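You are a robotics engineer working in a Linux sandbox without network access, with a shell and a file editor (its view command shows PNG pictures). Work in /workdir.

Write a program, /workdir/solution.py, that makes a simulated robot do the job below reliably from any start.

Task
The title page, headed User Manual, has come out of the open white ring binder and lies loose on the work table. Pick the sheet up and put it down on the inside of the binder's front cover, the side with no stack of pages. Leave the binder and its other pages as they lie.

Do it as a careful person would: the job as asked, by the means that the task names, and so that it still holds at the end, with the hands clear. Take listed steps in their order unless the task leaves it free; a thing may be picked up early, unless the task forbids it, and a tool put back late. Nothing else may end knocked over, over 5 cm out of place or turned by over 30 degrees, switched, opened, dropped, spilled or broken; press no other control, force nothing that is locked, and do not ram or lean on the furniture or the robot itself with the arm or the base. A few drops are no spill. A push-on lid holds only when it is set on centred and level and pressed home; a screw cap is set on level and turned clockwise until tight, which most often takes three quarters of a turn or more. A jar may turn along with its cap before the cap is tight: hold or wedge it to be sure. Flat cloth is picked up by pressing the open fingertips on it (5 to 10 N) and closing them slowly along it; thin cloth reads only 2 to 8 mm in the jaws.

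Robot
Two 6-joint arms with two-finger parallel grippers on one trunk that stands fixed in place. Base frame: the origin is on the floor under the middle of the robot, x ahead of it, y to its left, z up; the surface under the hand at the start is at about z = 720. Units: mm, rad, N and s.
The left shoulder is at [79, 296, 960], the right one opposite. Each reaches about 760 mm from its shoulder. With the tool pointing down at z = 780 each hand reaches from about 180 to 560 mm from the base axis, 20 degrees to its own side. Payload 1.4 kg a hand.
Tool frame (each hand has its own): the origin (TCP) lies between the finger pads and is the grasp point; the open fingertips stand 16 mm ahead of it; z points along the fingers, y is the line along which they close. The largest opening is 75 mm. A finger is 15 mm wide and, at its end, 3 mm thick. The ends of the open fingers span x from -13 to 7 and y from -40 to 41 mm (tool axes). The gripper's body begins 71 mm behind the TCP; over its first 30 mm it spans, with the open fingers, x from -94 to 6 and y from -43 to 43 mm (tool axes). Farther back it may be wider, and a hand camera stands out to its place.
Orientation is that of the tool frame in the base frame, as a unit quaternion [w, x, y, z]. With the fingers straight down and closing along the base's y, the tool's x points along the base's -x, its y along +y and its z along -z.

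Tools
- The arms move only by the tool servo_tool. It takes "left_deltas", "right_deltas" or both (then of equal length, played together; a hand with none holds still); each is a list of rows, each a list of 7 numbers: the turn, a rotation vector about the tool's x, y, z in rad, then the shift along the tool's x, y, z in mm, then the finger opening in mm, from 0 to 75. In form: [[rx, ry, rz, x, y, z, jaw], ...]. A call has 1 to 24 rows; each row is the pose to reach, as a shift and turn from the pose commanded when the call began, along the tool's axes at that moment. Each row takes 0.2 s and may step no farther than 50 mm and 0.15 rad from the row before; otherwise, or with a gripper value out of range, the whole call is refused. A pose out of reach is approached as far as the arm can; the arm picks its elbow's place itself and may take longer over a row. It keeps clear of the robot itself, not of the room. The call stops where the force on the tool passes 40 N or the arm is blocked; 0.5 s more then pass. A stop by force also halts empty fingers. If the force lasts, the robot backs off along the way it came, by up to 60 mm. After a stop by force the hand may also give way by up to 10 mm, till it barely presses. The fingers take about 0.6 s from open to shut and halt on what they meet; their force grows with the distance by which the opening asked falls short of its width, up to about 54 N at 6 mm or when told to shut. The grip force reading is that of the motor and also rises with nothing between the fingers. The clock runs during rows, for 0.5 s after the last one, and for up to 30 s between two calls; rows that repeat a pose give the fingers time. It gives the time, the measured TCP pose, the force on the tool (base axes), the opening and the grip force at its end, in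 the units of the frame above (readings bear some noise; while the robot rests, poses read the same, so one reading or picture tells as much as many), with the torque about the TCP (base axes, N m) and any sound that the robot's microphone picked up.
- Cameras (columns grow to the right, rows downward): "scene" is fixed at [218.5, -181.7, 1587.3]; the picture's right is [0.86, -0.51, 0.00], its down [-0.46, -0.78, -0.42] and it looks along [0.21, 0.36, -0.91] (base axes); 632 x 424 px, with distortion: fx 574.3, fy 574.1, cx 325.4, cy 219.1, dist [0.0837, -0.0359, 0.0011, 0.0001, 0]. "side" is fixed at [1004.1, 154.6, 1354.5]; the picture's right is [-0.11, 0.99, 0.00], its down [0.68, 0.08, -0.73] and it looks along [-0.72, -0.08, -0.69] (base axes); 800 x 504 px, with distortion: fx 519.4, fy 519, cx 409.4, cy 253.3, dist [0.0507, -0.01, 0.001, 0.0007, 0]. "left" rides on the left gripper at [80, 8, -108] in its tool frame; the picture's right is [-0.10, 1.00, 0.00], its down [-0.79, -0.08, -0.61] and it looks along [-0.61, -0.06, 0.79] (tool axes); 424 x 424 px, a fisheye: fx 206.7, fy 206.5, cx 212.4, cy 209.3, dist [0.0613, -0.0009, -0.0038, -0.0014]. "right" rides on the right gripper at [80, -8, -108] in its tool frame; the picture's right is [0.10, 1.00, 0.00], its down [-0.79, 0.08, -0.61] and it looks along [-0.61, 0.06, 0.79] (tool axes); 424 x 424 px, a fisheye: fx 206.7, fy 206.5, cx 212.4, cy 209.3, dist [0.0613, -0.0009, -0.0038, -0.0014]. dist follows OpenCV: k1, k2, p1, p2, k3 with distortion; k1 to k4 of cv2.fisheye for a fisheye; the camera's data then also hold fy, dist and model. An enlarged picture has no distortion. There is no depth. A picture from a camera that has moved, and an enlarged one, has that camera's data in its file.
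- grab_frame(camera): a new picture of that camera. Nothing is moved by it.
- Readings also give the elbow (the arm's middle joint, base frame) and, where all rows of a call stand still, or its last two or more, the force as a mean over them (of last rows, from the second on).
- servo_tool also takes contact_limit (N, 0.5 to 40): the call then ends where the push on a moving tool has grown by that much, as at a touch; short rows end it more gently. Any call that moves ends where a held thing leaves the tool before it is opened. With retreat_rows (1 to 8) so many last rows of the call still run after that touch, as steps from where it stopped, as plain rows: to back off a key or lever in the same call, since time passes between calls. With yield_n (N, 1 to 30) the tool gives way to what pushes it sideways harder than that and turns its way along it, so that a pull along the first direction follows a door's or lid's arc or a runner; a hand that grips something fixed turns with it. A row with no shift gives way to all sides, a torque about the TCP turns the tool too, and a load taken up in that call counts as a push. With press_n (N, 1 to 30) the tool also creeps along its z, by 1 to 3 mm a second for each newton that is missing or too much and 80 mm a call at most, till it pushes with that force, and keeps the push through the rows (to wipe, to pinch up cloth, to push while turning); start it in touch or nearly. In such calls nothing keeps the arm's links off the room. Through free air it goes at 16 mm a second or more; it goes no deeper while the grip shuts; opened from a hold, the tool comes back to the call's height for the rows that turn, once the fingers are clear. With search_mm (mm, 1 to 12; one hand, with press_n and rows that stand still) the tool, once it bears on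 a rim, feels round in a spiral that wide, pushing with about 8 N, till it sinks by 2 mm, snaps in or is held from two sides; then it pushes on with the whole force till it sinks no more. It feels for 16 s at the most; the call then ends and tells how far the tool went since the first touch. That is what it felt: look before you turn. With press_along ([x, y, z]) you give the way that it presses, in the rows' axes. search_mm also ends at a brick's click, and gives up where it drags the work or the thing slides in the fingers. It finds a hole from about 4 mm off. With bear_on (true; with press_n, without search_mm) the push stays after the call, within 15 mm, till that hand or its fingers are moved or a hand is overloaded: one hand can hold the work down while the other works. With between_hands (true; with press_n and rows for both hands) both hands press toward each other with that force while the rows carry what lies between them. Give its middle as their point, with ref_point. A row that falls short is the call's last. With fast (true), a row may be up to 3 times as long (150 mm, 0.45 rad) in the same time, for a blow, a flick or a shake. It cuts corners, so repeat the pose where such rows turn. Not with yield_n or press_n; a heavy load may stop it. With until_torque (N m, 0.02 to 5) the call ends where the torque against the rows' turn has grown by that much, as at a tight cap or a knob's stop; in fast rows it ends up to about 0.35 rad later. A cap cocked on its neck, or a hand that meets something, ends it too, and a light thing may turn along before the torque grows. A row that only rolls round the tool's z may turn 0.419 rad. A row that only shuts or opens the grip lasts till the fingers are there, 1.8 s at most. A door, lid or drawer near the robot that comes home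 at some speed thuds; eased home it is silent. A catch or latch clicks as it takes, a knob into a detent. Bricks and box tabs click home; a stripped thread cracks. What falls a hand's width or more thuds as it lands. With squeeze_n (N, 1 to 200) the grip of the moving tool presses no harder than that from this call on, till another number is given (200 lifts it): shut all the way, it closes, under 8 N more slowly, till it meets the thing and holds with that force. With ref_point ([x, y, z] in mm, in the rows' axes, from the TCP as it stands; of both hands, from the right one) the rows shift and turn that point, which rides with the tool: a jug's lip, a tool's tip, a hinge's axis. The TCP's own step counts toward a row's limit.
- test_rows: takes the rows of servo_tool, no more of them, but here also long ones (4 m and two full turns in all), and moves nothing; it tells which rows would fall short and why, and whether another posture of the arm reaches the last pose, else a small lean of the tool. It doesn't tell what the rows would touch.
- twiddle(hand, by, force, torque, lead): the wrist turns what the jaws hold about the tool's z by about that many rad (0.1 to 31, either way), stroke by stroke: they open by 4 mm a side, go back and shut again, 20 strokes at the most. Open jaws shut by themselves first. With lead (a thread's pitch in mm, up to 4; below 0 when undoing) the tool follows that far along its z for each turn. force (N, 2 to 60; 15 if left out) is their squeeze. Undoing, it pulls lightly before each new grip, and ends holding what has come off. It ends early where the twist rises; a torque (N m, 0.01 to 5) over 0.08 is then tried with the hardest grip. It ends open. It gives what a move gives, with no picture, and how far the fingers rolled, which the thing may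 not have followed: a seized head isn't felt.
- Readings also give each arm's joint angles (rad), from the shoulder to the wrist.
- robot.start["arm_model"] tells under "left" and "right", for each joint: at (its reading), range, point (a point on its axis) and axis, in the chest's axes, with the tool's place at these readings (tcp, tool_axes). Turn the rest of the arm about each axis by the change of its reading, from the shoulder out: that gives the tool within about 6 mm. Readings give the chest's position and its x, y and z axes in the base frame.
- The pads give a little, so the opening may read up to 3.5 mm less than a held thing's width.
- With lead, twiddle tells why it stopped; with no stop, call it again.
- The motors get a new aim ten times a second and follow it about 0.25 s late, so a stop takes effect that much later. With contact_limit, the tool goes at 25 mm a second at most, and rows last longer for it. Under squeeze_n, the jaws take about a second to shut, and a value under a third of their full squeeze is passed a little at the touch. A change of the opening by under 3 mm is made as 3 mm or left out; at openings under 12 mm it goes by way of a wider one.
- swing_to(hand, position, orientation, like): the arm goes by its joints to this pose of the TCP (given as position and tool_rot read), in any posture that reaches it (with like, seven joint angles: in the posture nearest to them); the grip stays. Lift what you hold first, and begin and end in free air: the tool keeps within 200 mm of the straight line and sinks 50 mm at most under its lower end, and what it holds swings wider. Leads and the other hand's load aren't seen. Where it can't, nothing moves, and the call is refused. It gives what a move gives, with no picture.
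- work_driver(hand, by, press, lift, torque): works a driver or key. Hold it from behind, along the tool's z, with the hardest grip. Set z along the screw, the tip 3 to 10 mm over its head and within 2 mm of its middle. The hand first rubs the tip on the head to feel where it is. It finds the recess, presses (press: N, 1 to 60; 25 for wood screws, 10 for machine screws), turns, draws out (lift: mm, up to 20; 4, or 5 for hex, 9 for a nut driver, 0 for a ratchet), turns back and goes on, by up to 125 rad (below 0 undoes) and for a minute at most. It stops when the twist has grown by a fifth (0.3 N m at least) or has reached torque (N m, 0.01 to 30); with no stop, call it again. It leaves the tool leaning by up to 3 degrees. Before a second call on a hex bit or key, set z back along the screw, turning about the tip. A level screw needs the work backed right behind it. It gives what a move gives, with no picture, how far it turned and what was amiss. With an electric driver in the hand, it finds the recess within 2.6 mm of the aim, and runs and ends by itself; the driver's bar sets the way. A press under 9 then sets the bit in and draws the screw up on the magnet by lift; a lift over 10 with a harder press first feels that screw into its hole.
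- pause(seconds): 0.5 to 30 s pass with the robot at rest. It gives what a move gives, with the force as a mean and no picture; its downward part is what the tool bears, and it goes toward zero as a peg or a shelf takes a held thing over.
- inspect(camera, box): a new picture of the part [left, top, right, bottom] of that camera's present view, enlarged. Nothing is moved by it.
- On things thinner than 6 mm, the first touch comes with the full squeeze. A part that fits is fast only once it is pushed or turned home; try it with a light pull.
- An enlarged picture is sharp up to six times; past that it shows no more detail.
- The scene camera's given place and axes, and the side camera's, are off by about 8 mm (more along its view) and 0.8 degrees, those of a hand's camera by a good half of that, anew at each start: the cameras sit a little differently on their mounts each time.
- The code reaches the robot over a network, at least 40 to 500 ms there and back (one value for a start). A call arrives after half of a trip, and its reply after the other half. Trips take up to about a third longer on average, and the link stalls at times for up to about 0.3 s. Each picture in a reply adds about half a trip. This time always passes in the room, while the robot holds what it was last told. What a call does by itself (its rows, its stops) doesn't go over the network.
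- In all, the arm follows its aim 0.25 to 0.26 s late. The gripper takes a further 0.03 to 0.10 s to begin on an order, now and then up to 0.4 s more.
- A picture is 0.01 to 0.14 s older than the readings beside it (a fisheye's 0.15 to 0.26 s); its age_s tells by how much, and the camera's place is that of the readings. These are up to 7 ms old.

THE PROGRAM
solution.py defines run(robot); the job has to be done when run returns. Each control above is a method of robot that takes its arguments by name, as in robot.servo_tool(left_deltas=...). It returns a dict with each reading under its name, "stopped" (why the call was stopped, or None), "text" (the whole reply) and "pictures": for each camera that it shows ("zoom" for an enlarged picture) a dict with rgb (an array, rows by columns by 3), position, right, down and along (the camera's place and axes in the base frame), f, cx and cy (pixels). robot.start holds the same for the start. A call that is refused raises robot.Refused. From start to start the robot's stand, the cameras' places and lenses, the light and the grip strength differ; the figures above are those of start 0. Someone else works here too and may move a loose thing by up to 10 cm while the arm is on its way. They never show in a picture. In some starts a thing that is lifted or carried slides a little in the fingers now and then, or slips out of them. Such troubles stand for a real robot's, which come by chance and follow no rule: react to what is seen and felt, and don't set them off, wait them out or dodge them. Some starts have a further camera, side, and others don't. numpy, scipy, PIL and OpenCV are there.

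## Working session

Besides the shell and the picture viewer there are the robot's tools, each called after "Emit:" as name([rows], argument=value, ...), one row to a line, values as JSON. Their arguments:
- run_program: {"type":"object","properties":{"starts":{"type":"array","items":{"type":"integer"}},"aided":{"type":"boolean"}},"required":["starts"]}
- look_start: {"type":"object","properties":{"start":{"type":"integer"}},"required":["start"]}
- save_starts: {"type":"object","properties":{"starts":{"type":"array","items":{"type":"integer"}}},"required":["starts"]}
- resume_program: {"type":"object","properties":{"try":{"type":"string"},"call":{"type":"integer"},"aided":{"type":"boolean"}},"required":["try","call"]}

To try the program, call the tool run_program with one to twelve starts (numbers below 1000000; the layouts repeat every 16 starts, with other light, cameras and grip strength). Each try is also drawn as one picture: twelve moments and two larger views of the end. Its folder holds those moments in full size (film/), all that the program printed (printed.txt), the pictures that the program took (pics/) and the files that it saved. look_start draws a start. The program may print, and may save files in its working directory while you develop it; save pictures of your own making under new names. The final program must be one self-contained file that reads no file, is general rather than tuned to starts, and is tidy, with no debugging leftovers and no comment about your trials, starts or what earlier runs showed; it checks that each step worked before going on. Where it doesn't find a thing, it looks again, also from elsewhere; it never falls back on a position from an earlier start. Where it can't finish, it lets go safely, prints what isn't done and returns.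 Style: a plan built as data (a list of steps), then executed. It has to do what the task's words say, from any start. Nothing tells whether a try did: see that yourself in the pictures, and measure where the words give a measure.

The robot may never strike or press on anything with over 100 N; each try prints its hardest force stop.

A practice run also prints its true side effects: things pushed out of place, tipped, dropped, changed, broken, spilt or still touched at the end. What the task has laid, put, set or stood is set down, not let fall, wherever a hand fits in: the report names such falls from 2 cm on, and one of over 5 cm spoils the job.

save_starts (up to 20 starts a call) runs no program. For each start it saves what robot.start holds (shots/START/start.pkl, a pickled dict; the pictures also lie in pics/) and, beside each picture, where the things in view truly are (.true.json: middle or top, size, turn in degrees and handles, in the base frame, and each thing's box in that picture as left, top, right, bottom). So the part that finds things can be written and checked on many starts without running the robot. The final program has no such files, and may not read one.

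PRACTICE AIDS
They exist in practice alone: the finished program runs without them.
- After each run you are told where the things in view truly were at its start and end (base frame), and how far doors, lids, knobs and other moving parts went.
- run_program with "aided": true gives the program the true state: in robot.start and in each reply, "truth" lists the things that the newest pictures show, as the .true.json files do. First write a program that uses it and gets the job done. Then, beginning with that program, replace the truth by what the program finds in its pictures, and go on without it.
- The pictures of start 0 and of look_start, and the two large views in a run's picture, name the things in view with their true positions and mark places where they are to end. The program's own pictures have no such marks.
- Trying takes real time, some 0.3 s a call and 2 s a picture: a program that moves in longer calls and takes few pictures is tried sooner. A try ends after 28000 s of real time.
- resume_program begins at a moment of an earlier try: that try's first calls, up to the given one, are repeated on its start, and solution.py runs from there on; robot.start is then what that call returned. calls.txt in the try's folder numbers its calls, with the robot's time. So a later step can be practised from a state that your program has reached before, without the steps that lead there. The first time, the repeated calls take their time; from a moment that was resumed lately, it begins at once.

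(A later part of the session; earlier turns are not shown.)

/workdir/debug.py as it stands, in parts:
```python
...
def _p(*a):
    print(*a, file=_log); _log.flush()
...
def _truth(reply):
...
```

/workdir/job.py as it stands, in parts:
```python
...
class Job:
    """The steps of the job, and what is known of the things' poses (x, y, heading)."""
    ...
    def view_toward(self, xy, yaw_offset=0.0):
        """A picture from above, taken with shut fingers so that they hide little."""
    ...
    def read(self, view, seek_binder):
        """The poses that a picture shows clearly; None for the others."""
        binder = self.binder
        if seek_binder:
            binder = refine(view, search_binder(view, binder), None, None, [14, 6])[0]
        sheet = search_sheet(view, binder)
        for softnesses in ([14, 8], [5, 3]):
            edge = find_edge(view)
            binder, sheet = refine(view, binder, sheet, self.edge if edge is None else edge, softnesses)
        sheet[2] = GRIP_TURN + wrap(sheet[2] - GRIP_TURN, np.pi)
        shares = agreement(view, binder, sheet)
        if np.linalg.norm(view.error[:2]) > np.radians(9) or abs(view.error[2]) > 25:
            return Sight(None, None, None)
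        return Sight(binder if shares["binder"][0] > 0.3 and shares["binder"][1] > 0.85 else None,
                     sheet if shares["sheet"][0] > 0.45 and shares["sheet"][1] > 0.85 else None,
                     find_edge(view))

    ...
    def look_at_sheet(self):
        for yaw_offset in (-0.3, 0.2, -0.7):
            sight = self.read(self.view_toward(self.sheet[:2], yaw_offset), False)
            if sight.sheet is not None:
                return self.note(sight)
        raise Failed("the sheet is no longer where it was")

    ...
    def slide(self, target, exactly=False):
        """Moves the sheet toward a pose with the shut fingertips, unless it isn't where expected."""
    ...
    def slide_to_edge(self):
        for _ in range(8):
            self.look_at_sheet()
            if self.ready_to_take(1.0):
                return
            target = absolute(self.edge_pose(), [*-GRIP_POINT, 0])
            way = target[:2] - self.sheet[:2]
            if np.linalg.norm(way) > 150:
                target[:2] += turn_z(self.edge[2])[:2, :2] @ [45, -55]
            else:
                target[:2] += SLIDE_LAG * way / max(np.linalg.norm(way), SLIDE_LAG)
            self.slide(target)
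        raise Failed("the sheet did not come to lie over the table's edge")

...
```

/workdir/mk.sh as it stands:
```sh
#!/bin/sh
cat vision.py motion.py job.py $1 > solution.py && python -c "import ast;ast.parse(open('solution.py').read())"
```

```bash
cd /workdir && python - <<'E'
s=open('job.py').read()
def rep(a,b):
    global s
    assert s.count(a)==1,(s.count(a),a)
    s=s.replace(a,b)
rep('''            sight = self.read(self.view_toward(self.sheet[:2], yaw_offset), False)
            if sight.sheet is not None:
''','''            view = self.view_toward(self.sheet[:2], yaw_offset)
            sight = self.read(view, False)
            if sight.binder is None and (sought := self.read(view, True)).binder is not None:
                sight = sought
            if sight.sheet is not None:
''')
rep('''        binder = self.binder
        if seek_binder:''','''        binder, view.error = self.binder, np.zeros(3)
        if seek_binder:''')
rep('[45, -55]','[40, -75]')
open('job.py','w').write(s)
E
python --version
cat > moved.py <<'E'

# ---- experiment: put the sheet elsewhere first, then give the job stale poses
_run = run
_survey = Job.survey
_state = {}
def survey2(self):
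    _survey(self)
    if "done" not in _state:
        _state["done"] = True
        c = _truth(self.robot.start)["sheet"][:2]
        k = int(np.argmin([np.linalg.norm(c - p) for p in ([701,110],[651,160],[701,210],[751,160])]))
        self.look_at_sheet()
        old = self.sheet.copy()
        self.slide(old + [[60,-85,-0.25],[-65,-40,0.1],[-20,98,0.4],[80,-25,0.0]][k])
        self.sheet = old
        self.binder = self.binder + [[0,0,0],[0,0,0],[60,-75,0.15],[-50,-60,0]][k]
        _p("MOVED")
PLAN = [s._replace(action={_survey: survey2}.get(s.action, s.action)) for s in PLAN]
E
./mk.sh "debug.py moved.py"
```

```text
Python 3.13.15
```

Emit:
run_program(starts=[20,21,22,23], aided=true)

```text
start 20: the program ran to its end; ended at 187 s after 102 calls; force stops 0; side effects: none; picture: runs/020_start20/film.png
truly, at the start (base frame, mm): user manual page middle [701.0, 118.0, 720.0], its own corners [[552.0, 203.0, 720.0], [574.0, -12.0, 720.0], [851.0, 17.0, 720.0], [829.0, 232.0, 720.0]], 100% lying open; open front cover of the binder top [338.0, 68.0, 723.0], turned 96.0 degrees; binder ring half middle [351.0, -67.0, 743.0], turned to -0.0 degrees (shut 0.0, open 20.0); binder ring half middle [349.0, -46.0, 743.0], turned to -0.0 degrees (shut 0.0, open 20.0); ring lever middle [204.0, -71.0, 731.0], turned to -0.0 degrees (shut 0.0, open 40.0); ring binder middle [350.0, -57.0, 724.0], turned 96.0 degrees; important information page middle [359.0, -158.0, 727.0], its own corners [[211.0, -71.0, 732.0], [231.0, -286.0, 725.0], [508.0, -261.0, 725.0], [489.0, -46.0, 732.0]], 100% lying open; setting up page middle [361.0, -158.0, 726.0], its own corners [[212.0, -72.0, 731.0], [233.0, -287.0, 725.0], [511.0, -259.0, 725.0],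 [490.0, -44.0, 731.0]], 100% lying open; service record page middle [359.0, -157.0, 725.0], its own corners [[211.0, -71.0, 731.0], [231.0, -285.0, 724.0], [509.0, -260.0, 724.0], [489.0, -45.0, 730.0]], 100% lying open; daily checks page middle [360.0, -157.0, 726.0], its own corners [[212.0, -72.0, 731.0], [233.0, -286.0, 724.0], [510.0, -259.0, 724.0], [490.0, -45.0, 731.0]], 100% lying open; fault log page middle [359.0, -157.0, 725.0], its own corners [[211.0, -71.0, 729.0], [231.0, -285.0, 724.0], [509.0, -260.0, 724.0], [489.0, -45.0, 729.0]], 100% lying open; spare parts page middle [361.0, -157.0, 725.0], its own corners [[212.0, -72.0, 730.0], [234.0, -287.0, 724.0], [512.0, -258.0, 724.0], [490.0, -44.0, 730.0]], 100% lying open; binder front cover middle [337.0, 86.0, 721.0], turned to 0.0 degrees (shut 97.0, open 0.0); binder back cover middle [364.0, -199.0, 721.0], turned to 0.0 degrees (shut 97.0, open 0.0); ring lever middle [497.0, -42.0, 731.0], turned to -0.0 degrees (shut 0.0, open 40.0)
truly, at the end (base frame, mm): user manual page middle [338.0, 87.0, 723.0], its own corners [[188.0, 172.0, 723.0], [211.0, -43.0, 723.0], [488.0, -14.0, 723.0], [466.0, 201.0, 723.0]], 100% lying open; open front cover of the binder top [338.0, 68.0, 723.0], turned 95.0 degrees; binder front cover middle [337.0, 86.0, 721.0], turned to 0.0 degrees (shut 97.0, open 0.0); binder back cover middle [364.0, -199.0, 721.0], turned to 0.0 degrees (shut 97.0, open 0.0); important information page middle [359.0, -158.0, 727.0], its own corners [[211.0, -71.0, 732.0], [231.0, -286.0, 725.0], [508.0, -261.0, 725.0], [489.0, -46.0, 732.0]], 100% lying open; setting up page middle [361.0, -158.0, 726.0], its own corners [[212.0, -72.0, 731.0], [233.0, -287.0, 725.0], [511.0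, -259.0, 725.0], [490.0, -44.0, 731.0]], 100% lying open; service record page middle [359.0, -157.0, 725.0], its own corners [[211.0, -71.0, 731.0], [231.0, -285.0, 724.0], [509.0, -260.0, 724.0], [489.0, -45.0, 730.0]], 100% lying open; spare parts page middle [361.0, -157.0, 725.0], its own corners [[212.0, -72.0, 730.0], [234.0, -287.0, 724.0], [512.0, -258.0, 724.0], [490.0, -44.0, 730.0]], 100% lying open; eraser middle [500.0, -600.0, 726.0], turned 90.0 degrees; ring lever middle [204.0, -71.0, 731.0], turned to -0.0 degrees (shut 0.0, open 40.0); binder ring half middle [349.0, -46.0, 743.0], turned to -0.0 degrees (shut 0.0, open 20.0); binder ring half middle [351.0, -67.0, 743.0], turned to -0.0 degrees (shut 0.0, open 20.0)
truly, parts that move: binder ring half turns from 0 (shut) to 20 (open) degrees: -0 at the start, -0 to -0 on the way, -0 at the end; binder ring half turns from 0 (shut) to 20 (open) degrees: -0 at the start, -0 to -0 on the way, -0 at the end; ring lever turns from 0 (shut) to 40 (open) degrees: -0 at the start, -0 to -0 on the way, -0 at the end; binder front cover turns from 97 (shut) to 0 (open) degrees: 0 at the start, 0 to 0 on the way, 0 at the end; binder back cover turns from 97 (shut) to 0 (open) degrees: 0 at the start, 0 to 0 on the way, 0 at the end; ring lever turns from 0 (shut) to 40 (open) degrees: -0 at the start, -0 to -0 on the way, -0 at the end; ring lever turns from 0 (shut) to 40 (open) degrees: -0 at the start, -0 to -0 on the way, -0 at the end; pen button slides from 0 (shut) to 6 (open) mm: -0 at the start, -0 to -0 on the way, -0 at the end
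The title page lies on the inside of the front cover.

start 21: the program ran to its end; ended at 196 s after 99 calls; force stops 0; side effects: none; picture: runs/020_start21/film.png
truly, at the start (base frame, mm): user manual page middle [651.0, 168.0, 720.0], its own corners [[502.0, 253.0, 720.0], [524.0, 38.0, 720.0], [801.0, 67.0, 720.0], [779.0, 282.0, 720.0]], 100% lying open; open front cover of the binder top [288.0, 118.0, 723.0], turned 96.0 degrees; binder ring half middle [301.0, -17.0, 743.0], turned to -0.0 degrees (shut 0.0, open 20.0); binder ring half middle [299.0, 4.0, 743.0], turned to -0.0 degrees (shut 0.0, open 20.0); ring binder middle [300.0, -6.0, 724.0], turned 96.0 degrees; important information page middle [309.0, -108.0, 727.0], its own corners [[161.0, -21.0, 732.0], [181.0, -236.0, 725.0], [459.0, -211.0, 725.0], [439.0, 4.0, 732.0]], 100% lying open; setting up page middle [311.0, -107.0, 726.0], its own corners [[162.0, -22.0, 731.0], [183.0, -237.0, 725.0], [461.0, -209.0, 725.0], [440.0, 6.0, 731.0]], 100% lying open; daily checks page middle [310.0, -107.0, 726.0], its own corners [[162.0, -21.0, 731.0], [183.0, -236.0, 724.0], [460.0, -209.0, 724.0], [440.0, 5.0, 731.0]], 100% lying open; service record page middle [309.0, -107.0, 725.0], its own corners [[162.0, -20.0, 731.0], [181.0, -235.0, 724.0], [459.0, -210.0, 724.0], [439.0, 5.0, 730.0]], 100% lying open; spare parts page middle [311.0, -107.0, 725.0], its own corners [[162.0, -22.0, 730.0], [184.0, -237.0, 724.0], [462.0, -208.0, 724.0], [440.0, 7.0, 730.0]], 100% lying open; fault log page middle [310.0, -107.0, 725.0], its own corners [[161.0, -20.0, 729.0], [181.0, -235.0, 724.0], [459.0, -210.0, 724.0], [439.0, 5.0, 729.0]], 100% lying open; binder front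 cover middle [287.0, 136.0, 721.0], turned to 0.0 degrees (shut 97.0, open 0.0); ring lever middle [154.0, -21.0, 731.0], turned to -0.0 degrees (shut 0.0, open 40.0); binder back cover middle [314.0, -149.0, 721.0], turned to 0.0 degrees (shut 97.0, open 0.0); ring lever middle [447.0, 8.0, 731.0], turned to -0.0 degrees (shut 0.0, open 40.0); ballpoint pen middle [588.0, -205.0, 725.0], turned 41.0 degrees
truly, at the end (base frame, mm): user manual page middle [283.0, 138.0, 723.0], its own corners [[134.0, 225.0, 723.0], [154.0, 9.0, 723.0], [432.0, 35.0, 723.0], [412.0, 250.0, 723.0]], 100% lying open; open front cover of the binder top [288.0, 118.0, 723.0], turned 96.0 degrees; binder front cover middle [286.0, 136.0, 721.0], turned to 0.0 degrees (shut 97.0, open 0.0); eraser middle [450.0, -550.0, 726.0], turned 90.0 degrees; binder back cover middle [314.0, -149.0, 721.0], turned to 0.0 degrees (shut 97.0, open 0.0); important information page middle [309.0, -108.0, 727.0], its own corners [[162.0, -21.0, 732.0], [181.0, -236.0, 727.0], [459.0, -211.0, 728.0], [439.0, 4.0, 732.0]], 100% lying open; binder ring half middle [299.0, 4.0, 743.0], turned to -0.0 degrees (shut 0.0, open 20.0); setting up page middle [311.0, -108.0, 727.0], its own corners [[162.0, -22.0, 731.0], [184.0, -237.0, 726.0], [461.0, -209.0, 727.0], [440.0, 6.0, 731.0]], 100% lying open; daily checks page middle [310.0, -107.0, 726.0], its own corners [[162.0, -22.0, 731.0], [183.0, -236.0, 726.0], [460.0, -209.0, 727.0], [440.0, 5.0, 731.0]], 100% lying open; service record page middle [309.0, -107.0, 726.0], its own corners [[162.0, -21.0, 731.0], [181.0, -235.0, 726.0], [459.0, -210.0, 727.0], [439.0, 5.0, 730.0]], 100% lying open; fault log page middle [309.0, -107.0, 725.0], its own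 corners [[161.0, -21.0, 729.0], [181.0, -235.0, 725.0], [459.0, -210.0, 726.0], [439.0, 5.0, 729.0]], 100% lying open; spare parts page middle [311.0, -107.0, 725.0], its own corners [[162.0, -22.0, 730.0], [185.0, -237.0, 723.0], [461.0, -208.0, 725.0], [440.0, 6.0, 730.0]], 100% lying open; warranty page middle [310.0, -107.0, 724.0], its own corners [[162.0, -21.0, 729.0], [182.0, -236.0, 723.0], [460.0, -209.0, 723.0], [439.0, 6.0, 729.0]], 100% lying open; binder ring half middle [301.0, -17.0, 743.0], turned to -0.0 degrees (shut 0.0, open 20.0); ring lever middle [447.0, 8.0, 731.0], turned to -0.0 degrees (shut 0.0, open 40.0); ring binder middle [300.0, -7.0, 724.0], turned 96.0 degrees
truly, parts that move: binder ring half turns from 0 (shut) to 20 (open) degrees: -0 at the start, -0 to -0 on the way, -0 at the end; binder ring half turns from 0 (shut) to 20 (open) degrees: -0 at the start, -0 to -0 on the way, -0 at the end; binder front cover turns from 97 (shut) to 0 (open) degrees: 0 at the start, 0 to 0 on the way, 0 at the end; ring lever turns from 0 (shut) to 40 (open) degrees: -0 at the start, -0 to -0 on the way, -0 at the end; binder back cover turns from 97 (shut) to 0 (open) degrees: 0 at the start, 0 to 0 on the way, 0 at the end; ring lever turns from 0 (shut) to 40 (open) degrees: -0 at the start, -0 to -0 on the way, -0 at the end; pen button slides from 0 (shut) to 6 (open) mm: -0 at the start, -0 to -0 on the way, -0 at the end; ring lever turns from 0 (shut) to 40 (open) degrees: -0 at the start, -0 to -0 on the way, -0 at the end
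The title page lies on the inside of the front cover.

start 22: the program ran to its end; ended at 176 s after 90 calls; force stops 0; side effects: none; picture: runs/020_start22/film.png
truly, at the start (base frame, mm): user manual page middle [701.0, 218.0, 720.0], its own corners [[552.0, 303.0, 720.0], [574.0, 88.0, 720.0], [851.0, 117.0, 720.0], [829.0, 332.0, 720.0]], 100% lying open; open front cover of the binder top [338.0, 168.0, 723.0], turned 96.0 degrees; binder ring half middle [351.0, 33.0, 743.0], turned to -0.0 degrees (shut 0.0, open 20.0); ring lever middle [204.0, 29.0, 731.0], turned to -0.0 degrees (shut 0.0, open 40.0); important information page middle [359.0, -58.0, 727.0], its own corners [[211.0, 29.0, 732.0], [231.0, -186.0, 725.0], [509.0, -161.0, 725.0], [489.0, 54.0, 732.0]], 100% lying open; binder ring half middle [349.0, 54.0, 743.0], turned to -0.0 degrees (shut 0.0, open 20.0); setting up page middle [361.0, -57.0, 726.0], its own corners [[212.0, 28.0, 731.0], [233.0, -187.0, 725.0], [511.0, -159.0, 725.0], [490.0, 56.0, 731.0]], 100% lying open; service record page middle [359.0, -57.0, 725.0], its own corners [[211.0, 30.0, 731.0], [231.0, -185.0, 724.0], [509.0, -160.0, 724.0], [489.0, 55.0, 730.0]], 100% lying open; daily checks page middle [360.0, -57.0, 726.0], its own corners [[212.0, 29.0, 731.0], [233.0, -186.0, 724.0], [510.0, -159.0, 724.0], [490.0, 56.0, 731.0]], 100% lying open; fault log page middle [359.0, -57.0, 725.0], its own corners [[211.0, 30.0, 729.0], [231.0, -185.0, 724.0], [509.0, -160.0, 724.0], [489.0, 55.0, 729.0]], 100% lying open; spare parts page middle [361.0, -57.0, 725.0], its own corners [[212.0, 28.0, 730.0], [234.0, -187.0, 724.0], [512.0, -158.0, 724.0], [490.0, 57.0, 730.0]], 100% lying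 open; binder back cover middle [364.0, -99.0, 721.0], turned to 0.0 degrees (shut 97.0, open 0.0); ring binder middle [350.0, 44.0, 724.0], turned 96.0 degrees; binder front cover middle [337.0, 186.0, 721.0], turned to 0.0 degrees (shut 97.0, open 0.0); ring lever middle [497.0, 58.0, 731.0], turned to -0.0 degrees (shut 0.0, open 40.0); ballpoint pen middle [638.0, -155.0, 725.0], turned 41.0 degrees
truly, at the end (base frame, mm): user manual page middle [338.0, 188.0, 723.0], its own corners [[190.0, 276.0, 723.0], [209.0, 61.0, 723.0], [487.0, 85.0, 723.0], [468.0, 300.0, 723.0]], 100% lying open; open front cover of the binder top [338.0, 168.0, 723.0], turned 96.0 degrees; binder front cover middle [337.0, 186.0, 721.0], turned to 0.0 degrees (shut 97.0, open 0.0); binder ring half middle [349.0, 54.0, 743.0], turned to -0.0 degrees (shut 0.0, open 20.0); eraser middle [500.0, -500.0, 726.0], turned 90.0 degrees; binder ring half middle [351.0, 33.0, 743.0], turned to -0.0 degrees (shut 0.0, open 20.0); ring binder middle [350.0, 44.0, 724.0], turned 96.0 degrees; ring lever middle [497.0, 58.0, 731.0], turned to -0.0 degrees (shut 0.0, open 40.0); ring lever middle [204.0, 29.0, 731.0], turned to -0.0 degrees (shut 0.0, open 40.0); binder back cover middle [364.0, -99.0, 721.0], turned to 0.0 degrees (shut 97.0, open 0.0); important information page middle [359.0, -58.0, 727.0], its own corners [[211.0, 29.0, 732.0], [231.0, -185.0, 726.0], [508.0, -161.0, 725.0], [489.0, 54.0, 732.0]], 100% lying open; setting up page middle [361.0, -57.0, 726.0], its own corners [[212.0, 28.0, 731.0], [233.0, -187.0, 725.0], [511.0, -159.0, 725.0], [490.0, 56.0, 731.0]], 100% lying open; service record page middle [359.0, -57.0, 725.0], its own corners [[211.0, 30.0, 731.0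], [231.0, -185.0, 724.0], [509.0, -160.0, 724.0], [489.0, 55.0, 730.0]], 100% lying open
truly, parts that move: binder ring half turns from 0 (shut) to 20 (open) degrees: -0 at the start, -0 to -0 on the way, -0 at the end; ring lever turns from 0 (shut) to 40 (open) degrees: -0 at the start, -0 to -0 on the way, -0 at the end; binder ring half turns from 0 (shut) to 20 (open) degrees: -0 at the start, -0 to -0 on the way, -0 at the end; binder back cover turns from 97 (shut) to 0 (open) degrees: 0 at the start, 0 to 0 on the way, 0 at the end; binder front cover turns from 97 (shut) to 0 (open) degrees: 0 at the start, 0 to 0 on the way, 0 at the end; ring lever turns from 0 (shut) to 40 (open) degrees: -0 at the start, -0 to -0 on the way, -0 at the end; pen button slides from 0 (shut) to 6 (open) mm: -0 at the start, -0 to -0 on the way, -0 at the end; ring lever turns from 0 (shut) to 40 (open) degrees: -0 at the start, -0 to -0 on the way, -0 at the end
The title page lies on the inside of the front cover.

start 23: the program ran to its end; ended at 177 s after 96 calls; force stops 0; side effects: none; picture: runs/020_start23/film.png
truly, at the start (base frame, mm): user manual page middle [751.0, 168.0, 720.0], its own corners [[602.0, 253.0, 720.0], [624.0, 38.0, 720.0], [901.0, 67.0, 720.0], [879.0, 282.0, 720.0]], 100% lying open; open front cover of the binder top [388.0, 118.0, 723.0], turned 96.0 degrees; binder front cover middle [387.0, 136.0, 721.0], turned to 0.0 degrees (shut 97.0, open 0.0); ring lever middle [254.0, -21.0, 731.0], turned to -0.0 degrees (shut 0.0, open 40.0); binder ring half middle [401.0, -17.0, 743.0], turned to -0.0 degrees (shut 0.0, open 20.0); binder ring half middle [399.0, 4.0, 743.0], turned to -0.0 degrees (shut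 0.0, open 20.0); ring binder middle [400.0, -6.0, 724.0], turned 96.0 degrees; important information page middle [409.0, -108.0, 727.0], its own corners [[261.0, -21.0, 732.0], [281.0, -236.0, 725.0], [559.0, -211.0, 725.0], [539.0, 4.0, 732.0]], 100% lying open; service record page middle [409.0, -107.0, 725.0], its own corners [[262.0, -20.0, 731.0], [281.0, -235.0, 724.0], [559.0, -210.0, 724.0], [539.0, 5.0, 730.0]], 100% lying open; setting up page middle [411.0, -107.0, 726.0], its own corners [[262.0, -22.0, 731.0], [283.0, -237.0, 725.0], [561.0, -209.0, 725.0], [540.0, 6.0, 731.0]], 100% lying open; fault log page middle [410.0, -107.0, 725.0], its own corners [[261.0, -20.0, 729.0], [281.0, -235.0, 724.0], [559.0, -210.0, 724.0], [539.0, 5.0, 729.0]], 100% lying open; spare parts page middle [411.0, -107.0, 725.0], its own corners [[262.0, -22.0, 730.0], [284.0, -237.0, 724.0], [562.0, -208.0, 724.0], [540.0, 7.0, 730.0]], 100% lying open; binder back cover middle [414.0, -149.0, 721.0], turned to 0.0 degrees (shut 97.0, open 0.0); ring lever middle [547.0, 8.0, 731.0], turned to -0.0 degrees (shut 0.0, open 40.0)
truly, at the end (base frame, mm): user manual page middle [386.0, 137.0, 723.0], its own corners [[237.0, 222.0, 723.0], [259.0, 7.0, 723.0], [537.0, 37.0, 723.0], [514.0, 251.0, 723.0]], 100% lying open; open front cover of the binder top [388.0, 118.0, 723.0], turned 96.0 degrees; binder front cover middle [387.0, 136.0, 721.0], turned to 0.0 degrees (shut 97.0, open 0.0); binder ring half middle [399.0, 4.0, 743.0], turned to -0.0 degrees (shut 0.0, open 20.0); binder back cover middle [414.0, -149.0, 721.0], turned to 0.0 degrees (shut 97.0, open 0.0); eraser middle [550.0, -550.0, 726.0], turned 90.0 degrees; binder ring half middle [401.0, -17.0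, 743.0], turned to -0.0 degrees (shut 0.0, open 20.0); important information page middle [409.0, -108.0, 727.0], its own corners [[261.0, -21.0, 732.0], [281.0, -236.0, 726.0], [559.0, -211.0, 725.0], [539.0, 4.0, 732.0]], 100% lying open; ring binder middle [400.0, -6.0, 724.0], turned 96.0 degrees; setting up page middle [411.0, -107.0, 726.0], its own corners [[262.0, -22.0, 731.0], [283.0, -237.0, 725.0], [561.0, -209.0, 725.0], [540.0, 6.0, 732.0]], 100% lying open; service record page middle [409.0, -107.0, 726.0], its own corners [[262.0, -20.0, 731.0], [281.0, -235.0, 724.0], [559.0, -210.0, 724.0], [539.0, 5.0, 730.0]], 100% lying open; fault log page middle [410.0, -107.0, 725.0], its own corners [[261.0, -20.0, 729.0], [281.0, -235.0, 724.0], [559.0, -210.0, 724.0], [539.0, 5.0, 729.0]], 100% lying open; spare parts page middle [411.0, -107.0, 725.0], its own corners [[262.0, -22.0, 730.0], [284.0, -236.0, 724.0], [562.0, -208.0, 724.0], [540.0, 7.0, 730.0]], 100% lying open; ring lever middle [254.0, -21.0, 731.0], turned to -0.0 degrees (shut 0.0, open 40.0)
truly, parts that move: binder front cover turns from 97 (shut) to 0 (open) degrees: 0 at the start, 0 to 0 on the way, 0 at the end; ring lever turns from 0 (shut) to 40 (open) degrees: -0 at the start, -0 to -0 on the way, -0 at the end; binder ring half turns from 0 (shut) to 20 (open) degrees: -0 at the start, -0 to -0 on the way, -0 at the end; binder ring half turns from 0 (shut) to 20 (open) degrees: -0 at the start, -0 to -0 on the way, -0 at the end; binder back cover turns from 97 (shut) to 0 (open) degrees: 0 at the start, 0 to 0 on the way, 0 at the end; ring lever turns from 0 (shut) to 40 (open) degrees: -0 at the start, -0 to -0 on the way, -0 at the end; ring lever turns from 0 (shut) to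 40 (open) degrees: -0 at the start, -0 to -0 on the way, -0 at the end; binder ring half turns from 0 (shut) to 20 (open) degrees: -0 at the start, -0 to -0 on the way, -0 at the end
The title page lies on the inside of the front cover.
```

```bash
cd /workdir && ./mk.sh && wc -l solution.py && cat vision.py
```

```text
767 solution.py
from collections import namedtuple

import cv2
import numpy as np
from scipy.optimize import least_squares
from scipy.spatial.transform import Rotation

TABLE_Z = 720.0
COVER_Z = TABLE_Z + 3.0
STACK_Z = TABLE_Z + 7.0
SHEET = np.array([139.5, 108.0])      # half length and half width of a page
BINDER = np.array([146.0, 268.0])     # half length and half width of the open binder
STACK_OFFSET = -102.0                 # from the spine to the middle of the pages
UP = np.array([0.0, 0.0, 1.0])


def turn_z(angle):
    return Rotation.from_rotvec(UP * angle).as_matrix()


def wrap(angle, period=2 * np.pi):
    return (angle + period / 2) % period - period / 2


def to_local(pose, xy):
    """Points of the table plane in the frame of a pose (x, y, heading)."""
    return (np.asarray(xy) - pose[:2]) @ turn_z(pose[2])[:2, :2]


def to_base(pose, local):
    return np.asarray(local) @ turn_z(pose[2])[:2, :2].T + pose[:2]


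def outside(local, half):
    """How far points lie outside a centred rectangle (negative within it)."""
    return np.max(np.abs(local) - half, axis=-1)


def hand_pose(reply, side):
    w, x, y, z = reply[side + "_tool_rot"]
    return (np.array(reply[side + "_position"], float),
            Rotation.from_quat([x, y, z, w]).as_matrix())


class View:
    """A picture of the left hand's camera, read as tones: table 0, cover about 0.5, paper 1."""

    CELL = 4.0
    GRID = np.stack(np.meshgrid(np.arange(0, 1152, CELL), np.arange(-552, 800, CELL),
                                indexing="ij"), -1)

    def __init__(self, picture, reply):
        self.camera = picture
        self.axes = np.array([picture["right"], picture["down"], picture["along"]], float)
        self.origin = np.array(picture["position"], float)
        self.pivot = hand_pose(reply, "left")[0]
        self.error = np.zeros(3)
        rgb = cv2.GaussianBlur(picture["rgb"].astype(np.float32), (0, 0), 0.8) + 4
        blue = (np.log(rgb) @ np.float32([-0.35, -0.65, 1.0])).astype(np.float32)
        light = rgb.mean(-1)
        self.rays = self._pixel_rays(blue.shape)
        self.clear = (self.rays @ self.axes[2] > np.cos(1.12)) & ~self._robot_mask(reply)
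        top_light, top_clear = self.from_above(light), self.from_above(self.clear) > 0.99
        bright = np.percentile(top_light[top_clear], 90)
        lit = self.from_above(cv2.GaussianBlur(blue, (0, 0), 2))[top_clear & (top_light > 0.7 * bright)]
        table = np.median(lit[lit < np.percentile(lit, 20) + 0.025])
        paper = lit[lit > table + 0.09]
        span = np.clip(np.median(paper) - table, 0.095, 0.15) if paper.size > 300 else 0.125
        self.tone = ((blue - table) / span).astype(np.float32)
        self.lit = light > 0.3 * bright

    def _stretch(self, angle):
        k = self.camera["dist"]
        s = angle * angle
        return 1 + s * (k[0] + s * (k[1] + s * (k[2] + s * k[3])))

    def _pixel_rays(self, shape):
        cam = self.camera
        rows, cols = np.indices(shape)
        x, y = (cols - cam["cx"]) / cam["f"], (rows - cam["cy"]) / cam["fy"]
        radius = np.hypot(x, y) + 1e-9
        angle = radius
        for _ in range(6):
            angle = radius / self._stretch(angle)
        scale = np.sin(angle) / radius
        return np.stack([x * scale, y * scale, np.cos(angle)], -1) @ self.axes

    def _pixels(self, directions):
        cam = self.camera
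        x, y, z = np.moveaxis(directions @ self.axes.T, -1, 0)
        radius = np.hypot(x, y) + 1e-9
        angle = np.minimum(np.arctan2(radius, z), 1.6)
        scale = angle * self._stretch(angle) / radius
        return np.stack([cam["cx"] + cam["f"] * x * scale,
                         cam["cy"] + cam["fy"] * y * scale], -1).astype(np.float32)

    def _robot_mask(self, reply):
        """Pixels that show this hand's fingers and body, or the other arm."""
        mask = np.zeros(self.rays.shape[:2], np.uint8)
        position, axes = hand_pose(reply, "left")
        half = reply["left_finger_gap"] / 2
        outlines = [[(0, s * (half - 6), 36), (0, s * (half + 6), 36), (0, s * (half + 27), -48),
                     (0, s * (half + 28), -110), (-90, s * (half - 6), -71)] for s in (-1, 1)]
        outlines.append([(0, y, z) for y in (-52, 52) for z in (-62, -110, -220)])
        for outline in outlines:
            corners = self._pixels(position + np.array(outline) @ axes.T - self.origin)
            cv2.fillConvexPoly(mask, cv2.convexHull(corners.astype(np.int32)), 1)
        position, axes = hand_pose(reply, "right")
        elbow = np.array(reply["right_elbow"], float)
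        wrist = position + axes @ [-44, 0, -240]
        for point in np.vstack([np.linspace(position - 50 * axes[:, 2], wrist, 6),
                                np.linspace(wrist, elbow, 6), position + axes @ [50, 0, -108]]):
            offset = point - self.origin
            mask[self.rays @ offset > np.sqrt(max(offset @ offset - 75.0 ** 2, 0))] = 1
        return mask > 0

    def _corrected(self, error):
        """The camera's place and its turn, given the hand's error (two tilts and a height)."""
        turn = Rotation.from_rotvec([error[0], error[1], 0]).as_matrix()
        return self.pivot + turn @ (self.origin - self.pivot) + UP * error[2], turn

    def from_above(self, image):
        origin, turn = self._corrected(self.error)
        points = np.dstack([self.GRID, np.full(self.GRID.shape[:2], TABLE_Z)])
        return cv2.remap(image.astype(np.float32), self._pixels((points - origin) @ turn),
                         None, cv2.INTER_LINEAR)

    def tones_from_above(self):
        """The tone of each cell of the table plane, and whether it is seen."""
        tone = self.from_above(cv2.GaussianBlur(self.tone, (0, 0), 1.2))
        return tone, self.from_above(self.clear & self.lit) > 0.99

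    def on_plane(self, rays, error):
        """A function that tells where these rays meet a given height."""
        origin, turn = self._corrected(error)
        rays = rays @ turn.T
        slope = rays[:, :2] / np.maximum(-rays[:, 2:], 0.05)
        return lambda z: origin[:2] + slope * (origin[2] - z)


def best_match(layers, reach, headings, allowed=None):
    """The pose at which shapes best agree with their evidence; layers: (evidence, shape)."""
    steps = np.arange(-reach, reach + 1, View.CELL)
    patch = np.stack(np.meshgrid(steps, steps, indexing="ij"), -1)
    best_score, best_pose = -np.inf, None
    for heading in headings:
        local = to_local(np.array([0, 0, heading]), patch)
        score = sum(cv2.filter2D(np.float32(evidence), -1, np.float32(shape(local)),
                                 borderType=cv2.BORDER_CONSTANT) for evidence, shape in layers)
        if allowed is not None:
            score = np.where(allowed, score, -np.inf)
        cell = np.unravel_index(np.argmax(score), score.shape)
        if score[cell] > best_score:
            best_score, best_pose = score[cell], np.append(View.GRID[cell], heading)
    return best_pose


def in_stack(local):
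    return outside(local - [0, STACK_OFFSET], SHEET) < 0


def search_binder(view, last):
    """A coarse pose of the binder: its heading runs along the spine, the front cover lies left of it."""
    tone, seen = view.tones_from_above()
    paper = seen * np.clip((tone - 0.76) / 0.12, -1, 1)
    table = seen * np.clip((0.17 - tone) / 0.1, -1, 1)
    cover = -np.maximum(paper, table) if last is None else -table
    layers = [(paper, in_stack),
              (cover, lambda p: (outside(p, BINDER) < 0) & ~in_stack(p)),
              (table, lambda p: np.abs(outside(p, BINDER) - 20) < 20)]
    if last is None:
        return best_match(layers, 360, np.radians(np.arange(0, 360, 5)))
    return best_match(layers, 360, last[2] + np.radians(np.arange(-35, 36, 5)),
                      np.linalg.norm(View.GRID - last[:2], axis=-1) < 140)


def search_sheet(view, binder):
    """A coarse pose of the paper that the binder's own pages don't explain."""
    tone, seen = view.tones_from_above()
    paper = seen * np.clip((tone - 0.76) / 0.12, -1, 1)
    pages = outside(to_local(binder, View.GRID) - [0, STACK_OFFSET], SHEET + 8) < 0
    paper = np.where(pages, -0.1, paper)
    layers = [(paper, lambda p: (outside(p, SHEET) < 0) - 1.0 * (np.abs(outside(p, SHEET) - 10) < 10))]
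    return best_match(layers, 208, np.radians(np.arange(-90, 90, 4)))


def model_tone(at, binder, sheet, cover_tone, softness):
    """The tone that the pixels would have with the binder and the sheet at these poses."""
    def share(distance):
        return 0.5 - 0.5 * np.tanh(distance / softness)

    tone = cover_tone * share(outside(to_local(binder, at(COVER_Z)), BINDER))
    tone += (1 - tone) * share(outside(to_local(binder, at(STACK_Z)) - [0, STACK_OFFSET], SHEET))
    if sheet is not None:
        tone += (1 - tone) * share(outside(to_local(sheet, at(TABLE_Z + 1.5)), SHEET))
    return tone


def refine(view, binder, sheet, edge, softnesses):
    """Fits the poses and the camera's error to the picture's pixels."""
    usable = view.clear & view.lit & (view.rays[..., 2] < -0.3)
    usable[::2, ::2] = usable[1::2, 1::2] = False
    rays, tone = view.rays[usable], np.clip(view.tone[usable], -0.15, 1.3)
    start = np.concatenate([[0, 0, 0, 0.45], binder, [] if sheet is None else sheet])
    slack = np.array([0.05, 0.05, 4, 0.1] + [40, 40, 0.2] * 2)[:start.size]
    values = np.concatenate([view.error, start[3:]])
    for softness in softnesses:
        at = view.on_plane(rays, values[:3])
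        xy = at(TABLE_Z)
        local = to_local(values[4:7], xy)
        gaps = [outside(local, BINDER), outside(local - [0, STACK_OFFSET], SHEET)]
        if sheet is not None:
            gaps.append(outside(to_local(values[7:], xy), SHEET))
        near = (np.min(np.abs(gaps), axis=0) < 2.5 * softness + 6)
        near &= outside(local, [BINDER[0] + 20, 20]) > 0
        if edge is not None:
            near &= to_local(edge, xy)[:, 1] < 5
        chosen = np.flatnonzero(near)
        chosen = chosen[::1 + chosen.size // 7000]

        def residuals(v):
            model = model_tone(view.on_plane(rays[chosen], v[:3]), v[4:7],
                               None if sheet is None else v[7:], v[3], softness)
            return np.concatenate([model - tone[chosen], 0.25 * (v - start) / slack])

        values = least_squares(residuals, values, x_scale=slack, loss="soft_l1", f_scale=0.3,
                               max_nfev=12).x
    view.error = values[:3]
    return values[4:7], None if sheet is None else values[7:]


def find_edge(view):
    """The table's left edge as a pose on it that heads along it, with the floor to its left."""
    tone, seen = view.tones_from_above()
    clear = view.from_above(view.clear) > 0.99
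    top = seen & (tone > -0.6)
    floor = clear & ~top
    bare = top & (tone < 0.3)
    span = 5
    inner = np.all([np.roll(bare, k, 1) for k in range(span)], axis=0)
    outer = np.all([np.roll(floor, -k, 1) for k in range(1, 2 * span)], axis=0)
    points = View.GRID[inner & outer] + [0, View.CELL / 2]
    best = np.zeros(len(points), bool)
    for heading in np.radians(np.arange(-30, 30.1, 1.0)) if len(points) else []:
        across = to_local(np.array([0, 0, heading]), points)[:, 1]
        near = np.abs(across[:, None] - across) < 4
        most = near[np.argmax(near.sum(1))]
        best = most if most.sum() > best.sum() else best
    if best.sum() < 24:
        return None
    x, y = points[best].T
    return np.array([x.mean(), y.mean(), np.arctan(np.polyfit(x, y, 1)[0])])


def agreement(view, binder, sheet):
    """How much of the binder's and the sheet's outline is seen, and seen as the poses say."""
    tone, seen = view.tones_from_above()
    local = to_local(binder, View.GRID)
    to_binder = outside(local, BINDER)
    to_pages = outside(local - [0, STACK_OFFSET], SHEET)
    to_sheet = outside(to_local(sheet, View.GRID), SHEET)

    def rate(region, good):
        count = (region & seen).sum()
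        return count / max(region.sum(), 1), (region & seen & good).sum() / max(count, 1)

    return {"binder": rate((np.abs(to_binder) > 6) & (np.abs(to_binder) < 26) & (to_sheet > 6),
                           (tone > 0.17) == (to_binder < 0)),
            "sheet": rate((np.abs(to_sheet) > 6) & (np.abs(to_sheet) < 26) & (to_pages > 6),
                          (tone > 0.76) == (to_sheet < 0))}
```

```bash
cd /workdir && cat motion.py
```

```text
SHOULDER = np.array([60.0, 300.0])    # the upright axis of the left arm
FINGERTIP = 16.0                      # from the TCP to the ends of the fingers
DOWN = np.diag([-1.0, 1.0, -1.0])


def leaning(yaw, lean):
    """Tool axes with the fingers down, leaning forward toward a compass direction."""
    return Rotation.from_euler("ZY", [yaw, -lean]).as_matrix() @ DOWN


def edgewise(heading, tilt, slant):
    """Tool axes with one finger above the other, pointing to the right of a heading and down."""
    roll = Rotation.from_euler("ZX", [heading, tilt - np.pi / 2]).as_matrix()
    return roll @ DOWN @ Rotation.from_euler("y", slant).as_matrix()


def bearing(xy):
    """Direction and distance of a point from the left arm's upright axis."""
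    x, y = np.moveaxis(np.asarray(xy)[..., :2] - SHOULDER, -1, 0)
    return np.arctan2(y, x), np.hypot(x, y)


class Arm:
    """One arm, with the pose that it was last told to take."""

    def __init__(self, robot, side):
        self.robot, self.side = robot, side
        self.reply = robot.start
        self.aim = self.pose
        self.jaw = min(self.gap, 75.0)

    @property
    def pose(self):
        return hand_pose(self.reply, self.side)

    @property
    def gap(self):
        return self.reply[self.side + "_finger_gap"]

    @property
    def lift_force(self):
        return self.reply[self.side + "_force"][2]

    def _row(self, position, axes, jaw):
        origin, frame = self.aim
        turn = Rotation.from_matrix(frame.T @ axes).as_rotvec()
        return [float(v) for v in (*turn, *((position - origin) @ frame), jaw)]

    def reaches(self, poses):
        rows = [self._row(*pose, self.jaw) for pose in poses]
        return "fall short" not in self.robot.test_rows(**{self.side + "_deltas": rows})["text"]

    def follow(self, poses, step=30.0, jaw=None, least_rows=1):
        """Goes through (position, axes) poses by steps of so many mm; False if that was cut short."""
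        path, (origin, frame) = [], self.aim
        for position, axes in poses:
            shift, turn = position - origin, Rotation.from_matrix(frame.T @ axes).as_rotvec()
            count = max(least_rows, np.linalg.norm(shift) / step,
                        np.linalg.norm(turn) / min(0.13, step / 200))
            path += [(origin + f * shift, frame @ Rotation.from_rotvec(f * turn).as_matrix())
                     for f in np.linspace(0, 1, int(np.ceil(count)) + 1)[1:]]
            origin, frame = position, axes
        jaws = np.linspace(self.jaw, self.jaw if jaw is None else jaw, len(path) + 1)[1:]
        for first in range(0, len(path), 24):
            part = list(zip(path, jaws))[first:first + 24]
            rows = [self._row(*pose, opening) for pose, opening in part]
            self.reply = self.robot.servo_tool(**{self.side + "_deltas": rows})
            self.aim, self.jaw = part[-1]
            if self.reply["stopped"] or "out of reach" in self.reply["text"]:
                self.aim = self.pose
                return False
        return True

    def go(self, position, axes=None, **options):
        return self.follow([(np.array(position, float), self.aim[1] if axes is None else axes)],
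                           **options)

    def shift(self, by, **options):
        return self.go(self.aim[0] + by, **options)

    def rest(self, rows=1):
        return self.shift(np.zeros(3), least_rows=rows)

    def check_aim(self):
        """In free air: a cut move may have left the arm with another aim than the one kept here."""
        if np.linalg.norm(self.aim[0] - self.pose[0]) > 20:
            self.aim = self.pose

    def settle(self, position):
        """Makes up for the soft joints till the TCP reads this position."""
        for _ in range(3):
            error = position - self.pose[0]
            if np.linalg.norm(error) < 3 or not self.shift(np.clip(error, -20, 20), step=8):
                break

    def trim(self, position, axes):
        """Drags pressed fingertips on till they read this place and heading, then eases the drag."""
        added = np.zeros(3)
        for _ in range(4):
            error = (position - self.pose[0]) * [1, 1, 0]
            twist = Rotation.from_matrix(axes @ self.pose[1].T).as_rotvec()[2]
            if np.linalg.norm(error) < 2.5 and abs(twist) < 0.015:
                break
            error, turn = np.clip(error, -8, 8), turn_z(np.clip(twist, -0.05, 0.05))
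            tip = FINGERTIP * self.aim[1][:, 2]
            pose = self.aim[0] + error + tip - turn @ tip, turn @ self.aim[1]
            if not (self.reaches([pose]) and self.go(*pose, least_rows=2)):
                break
            added += error
        self.shift(-added)
```

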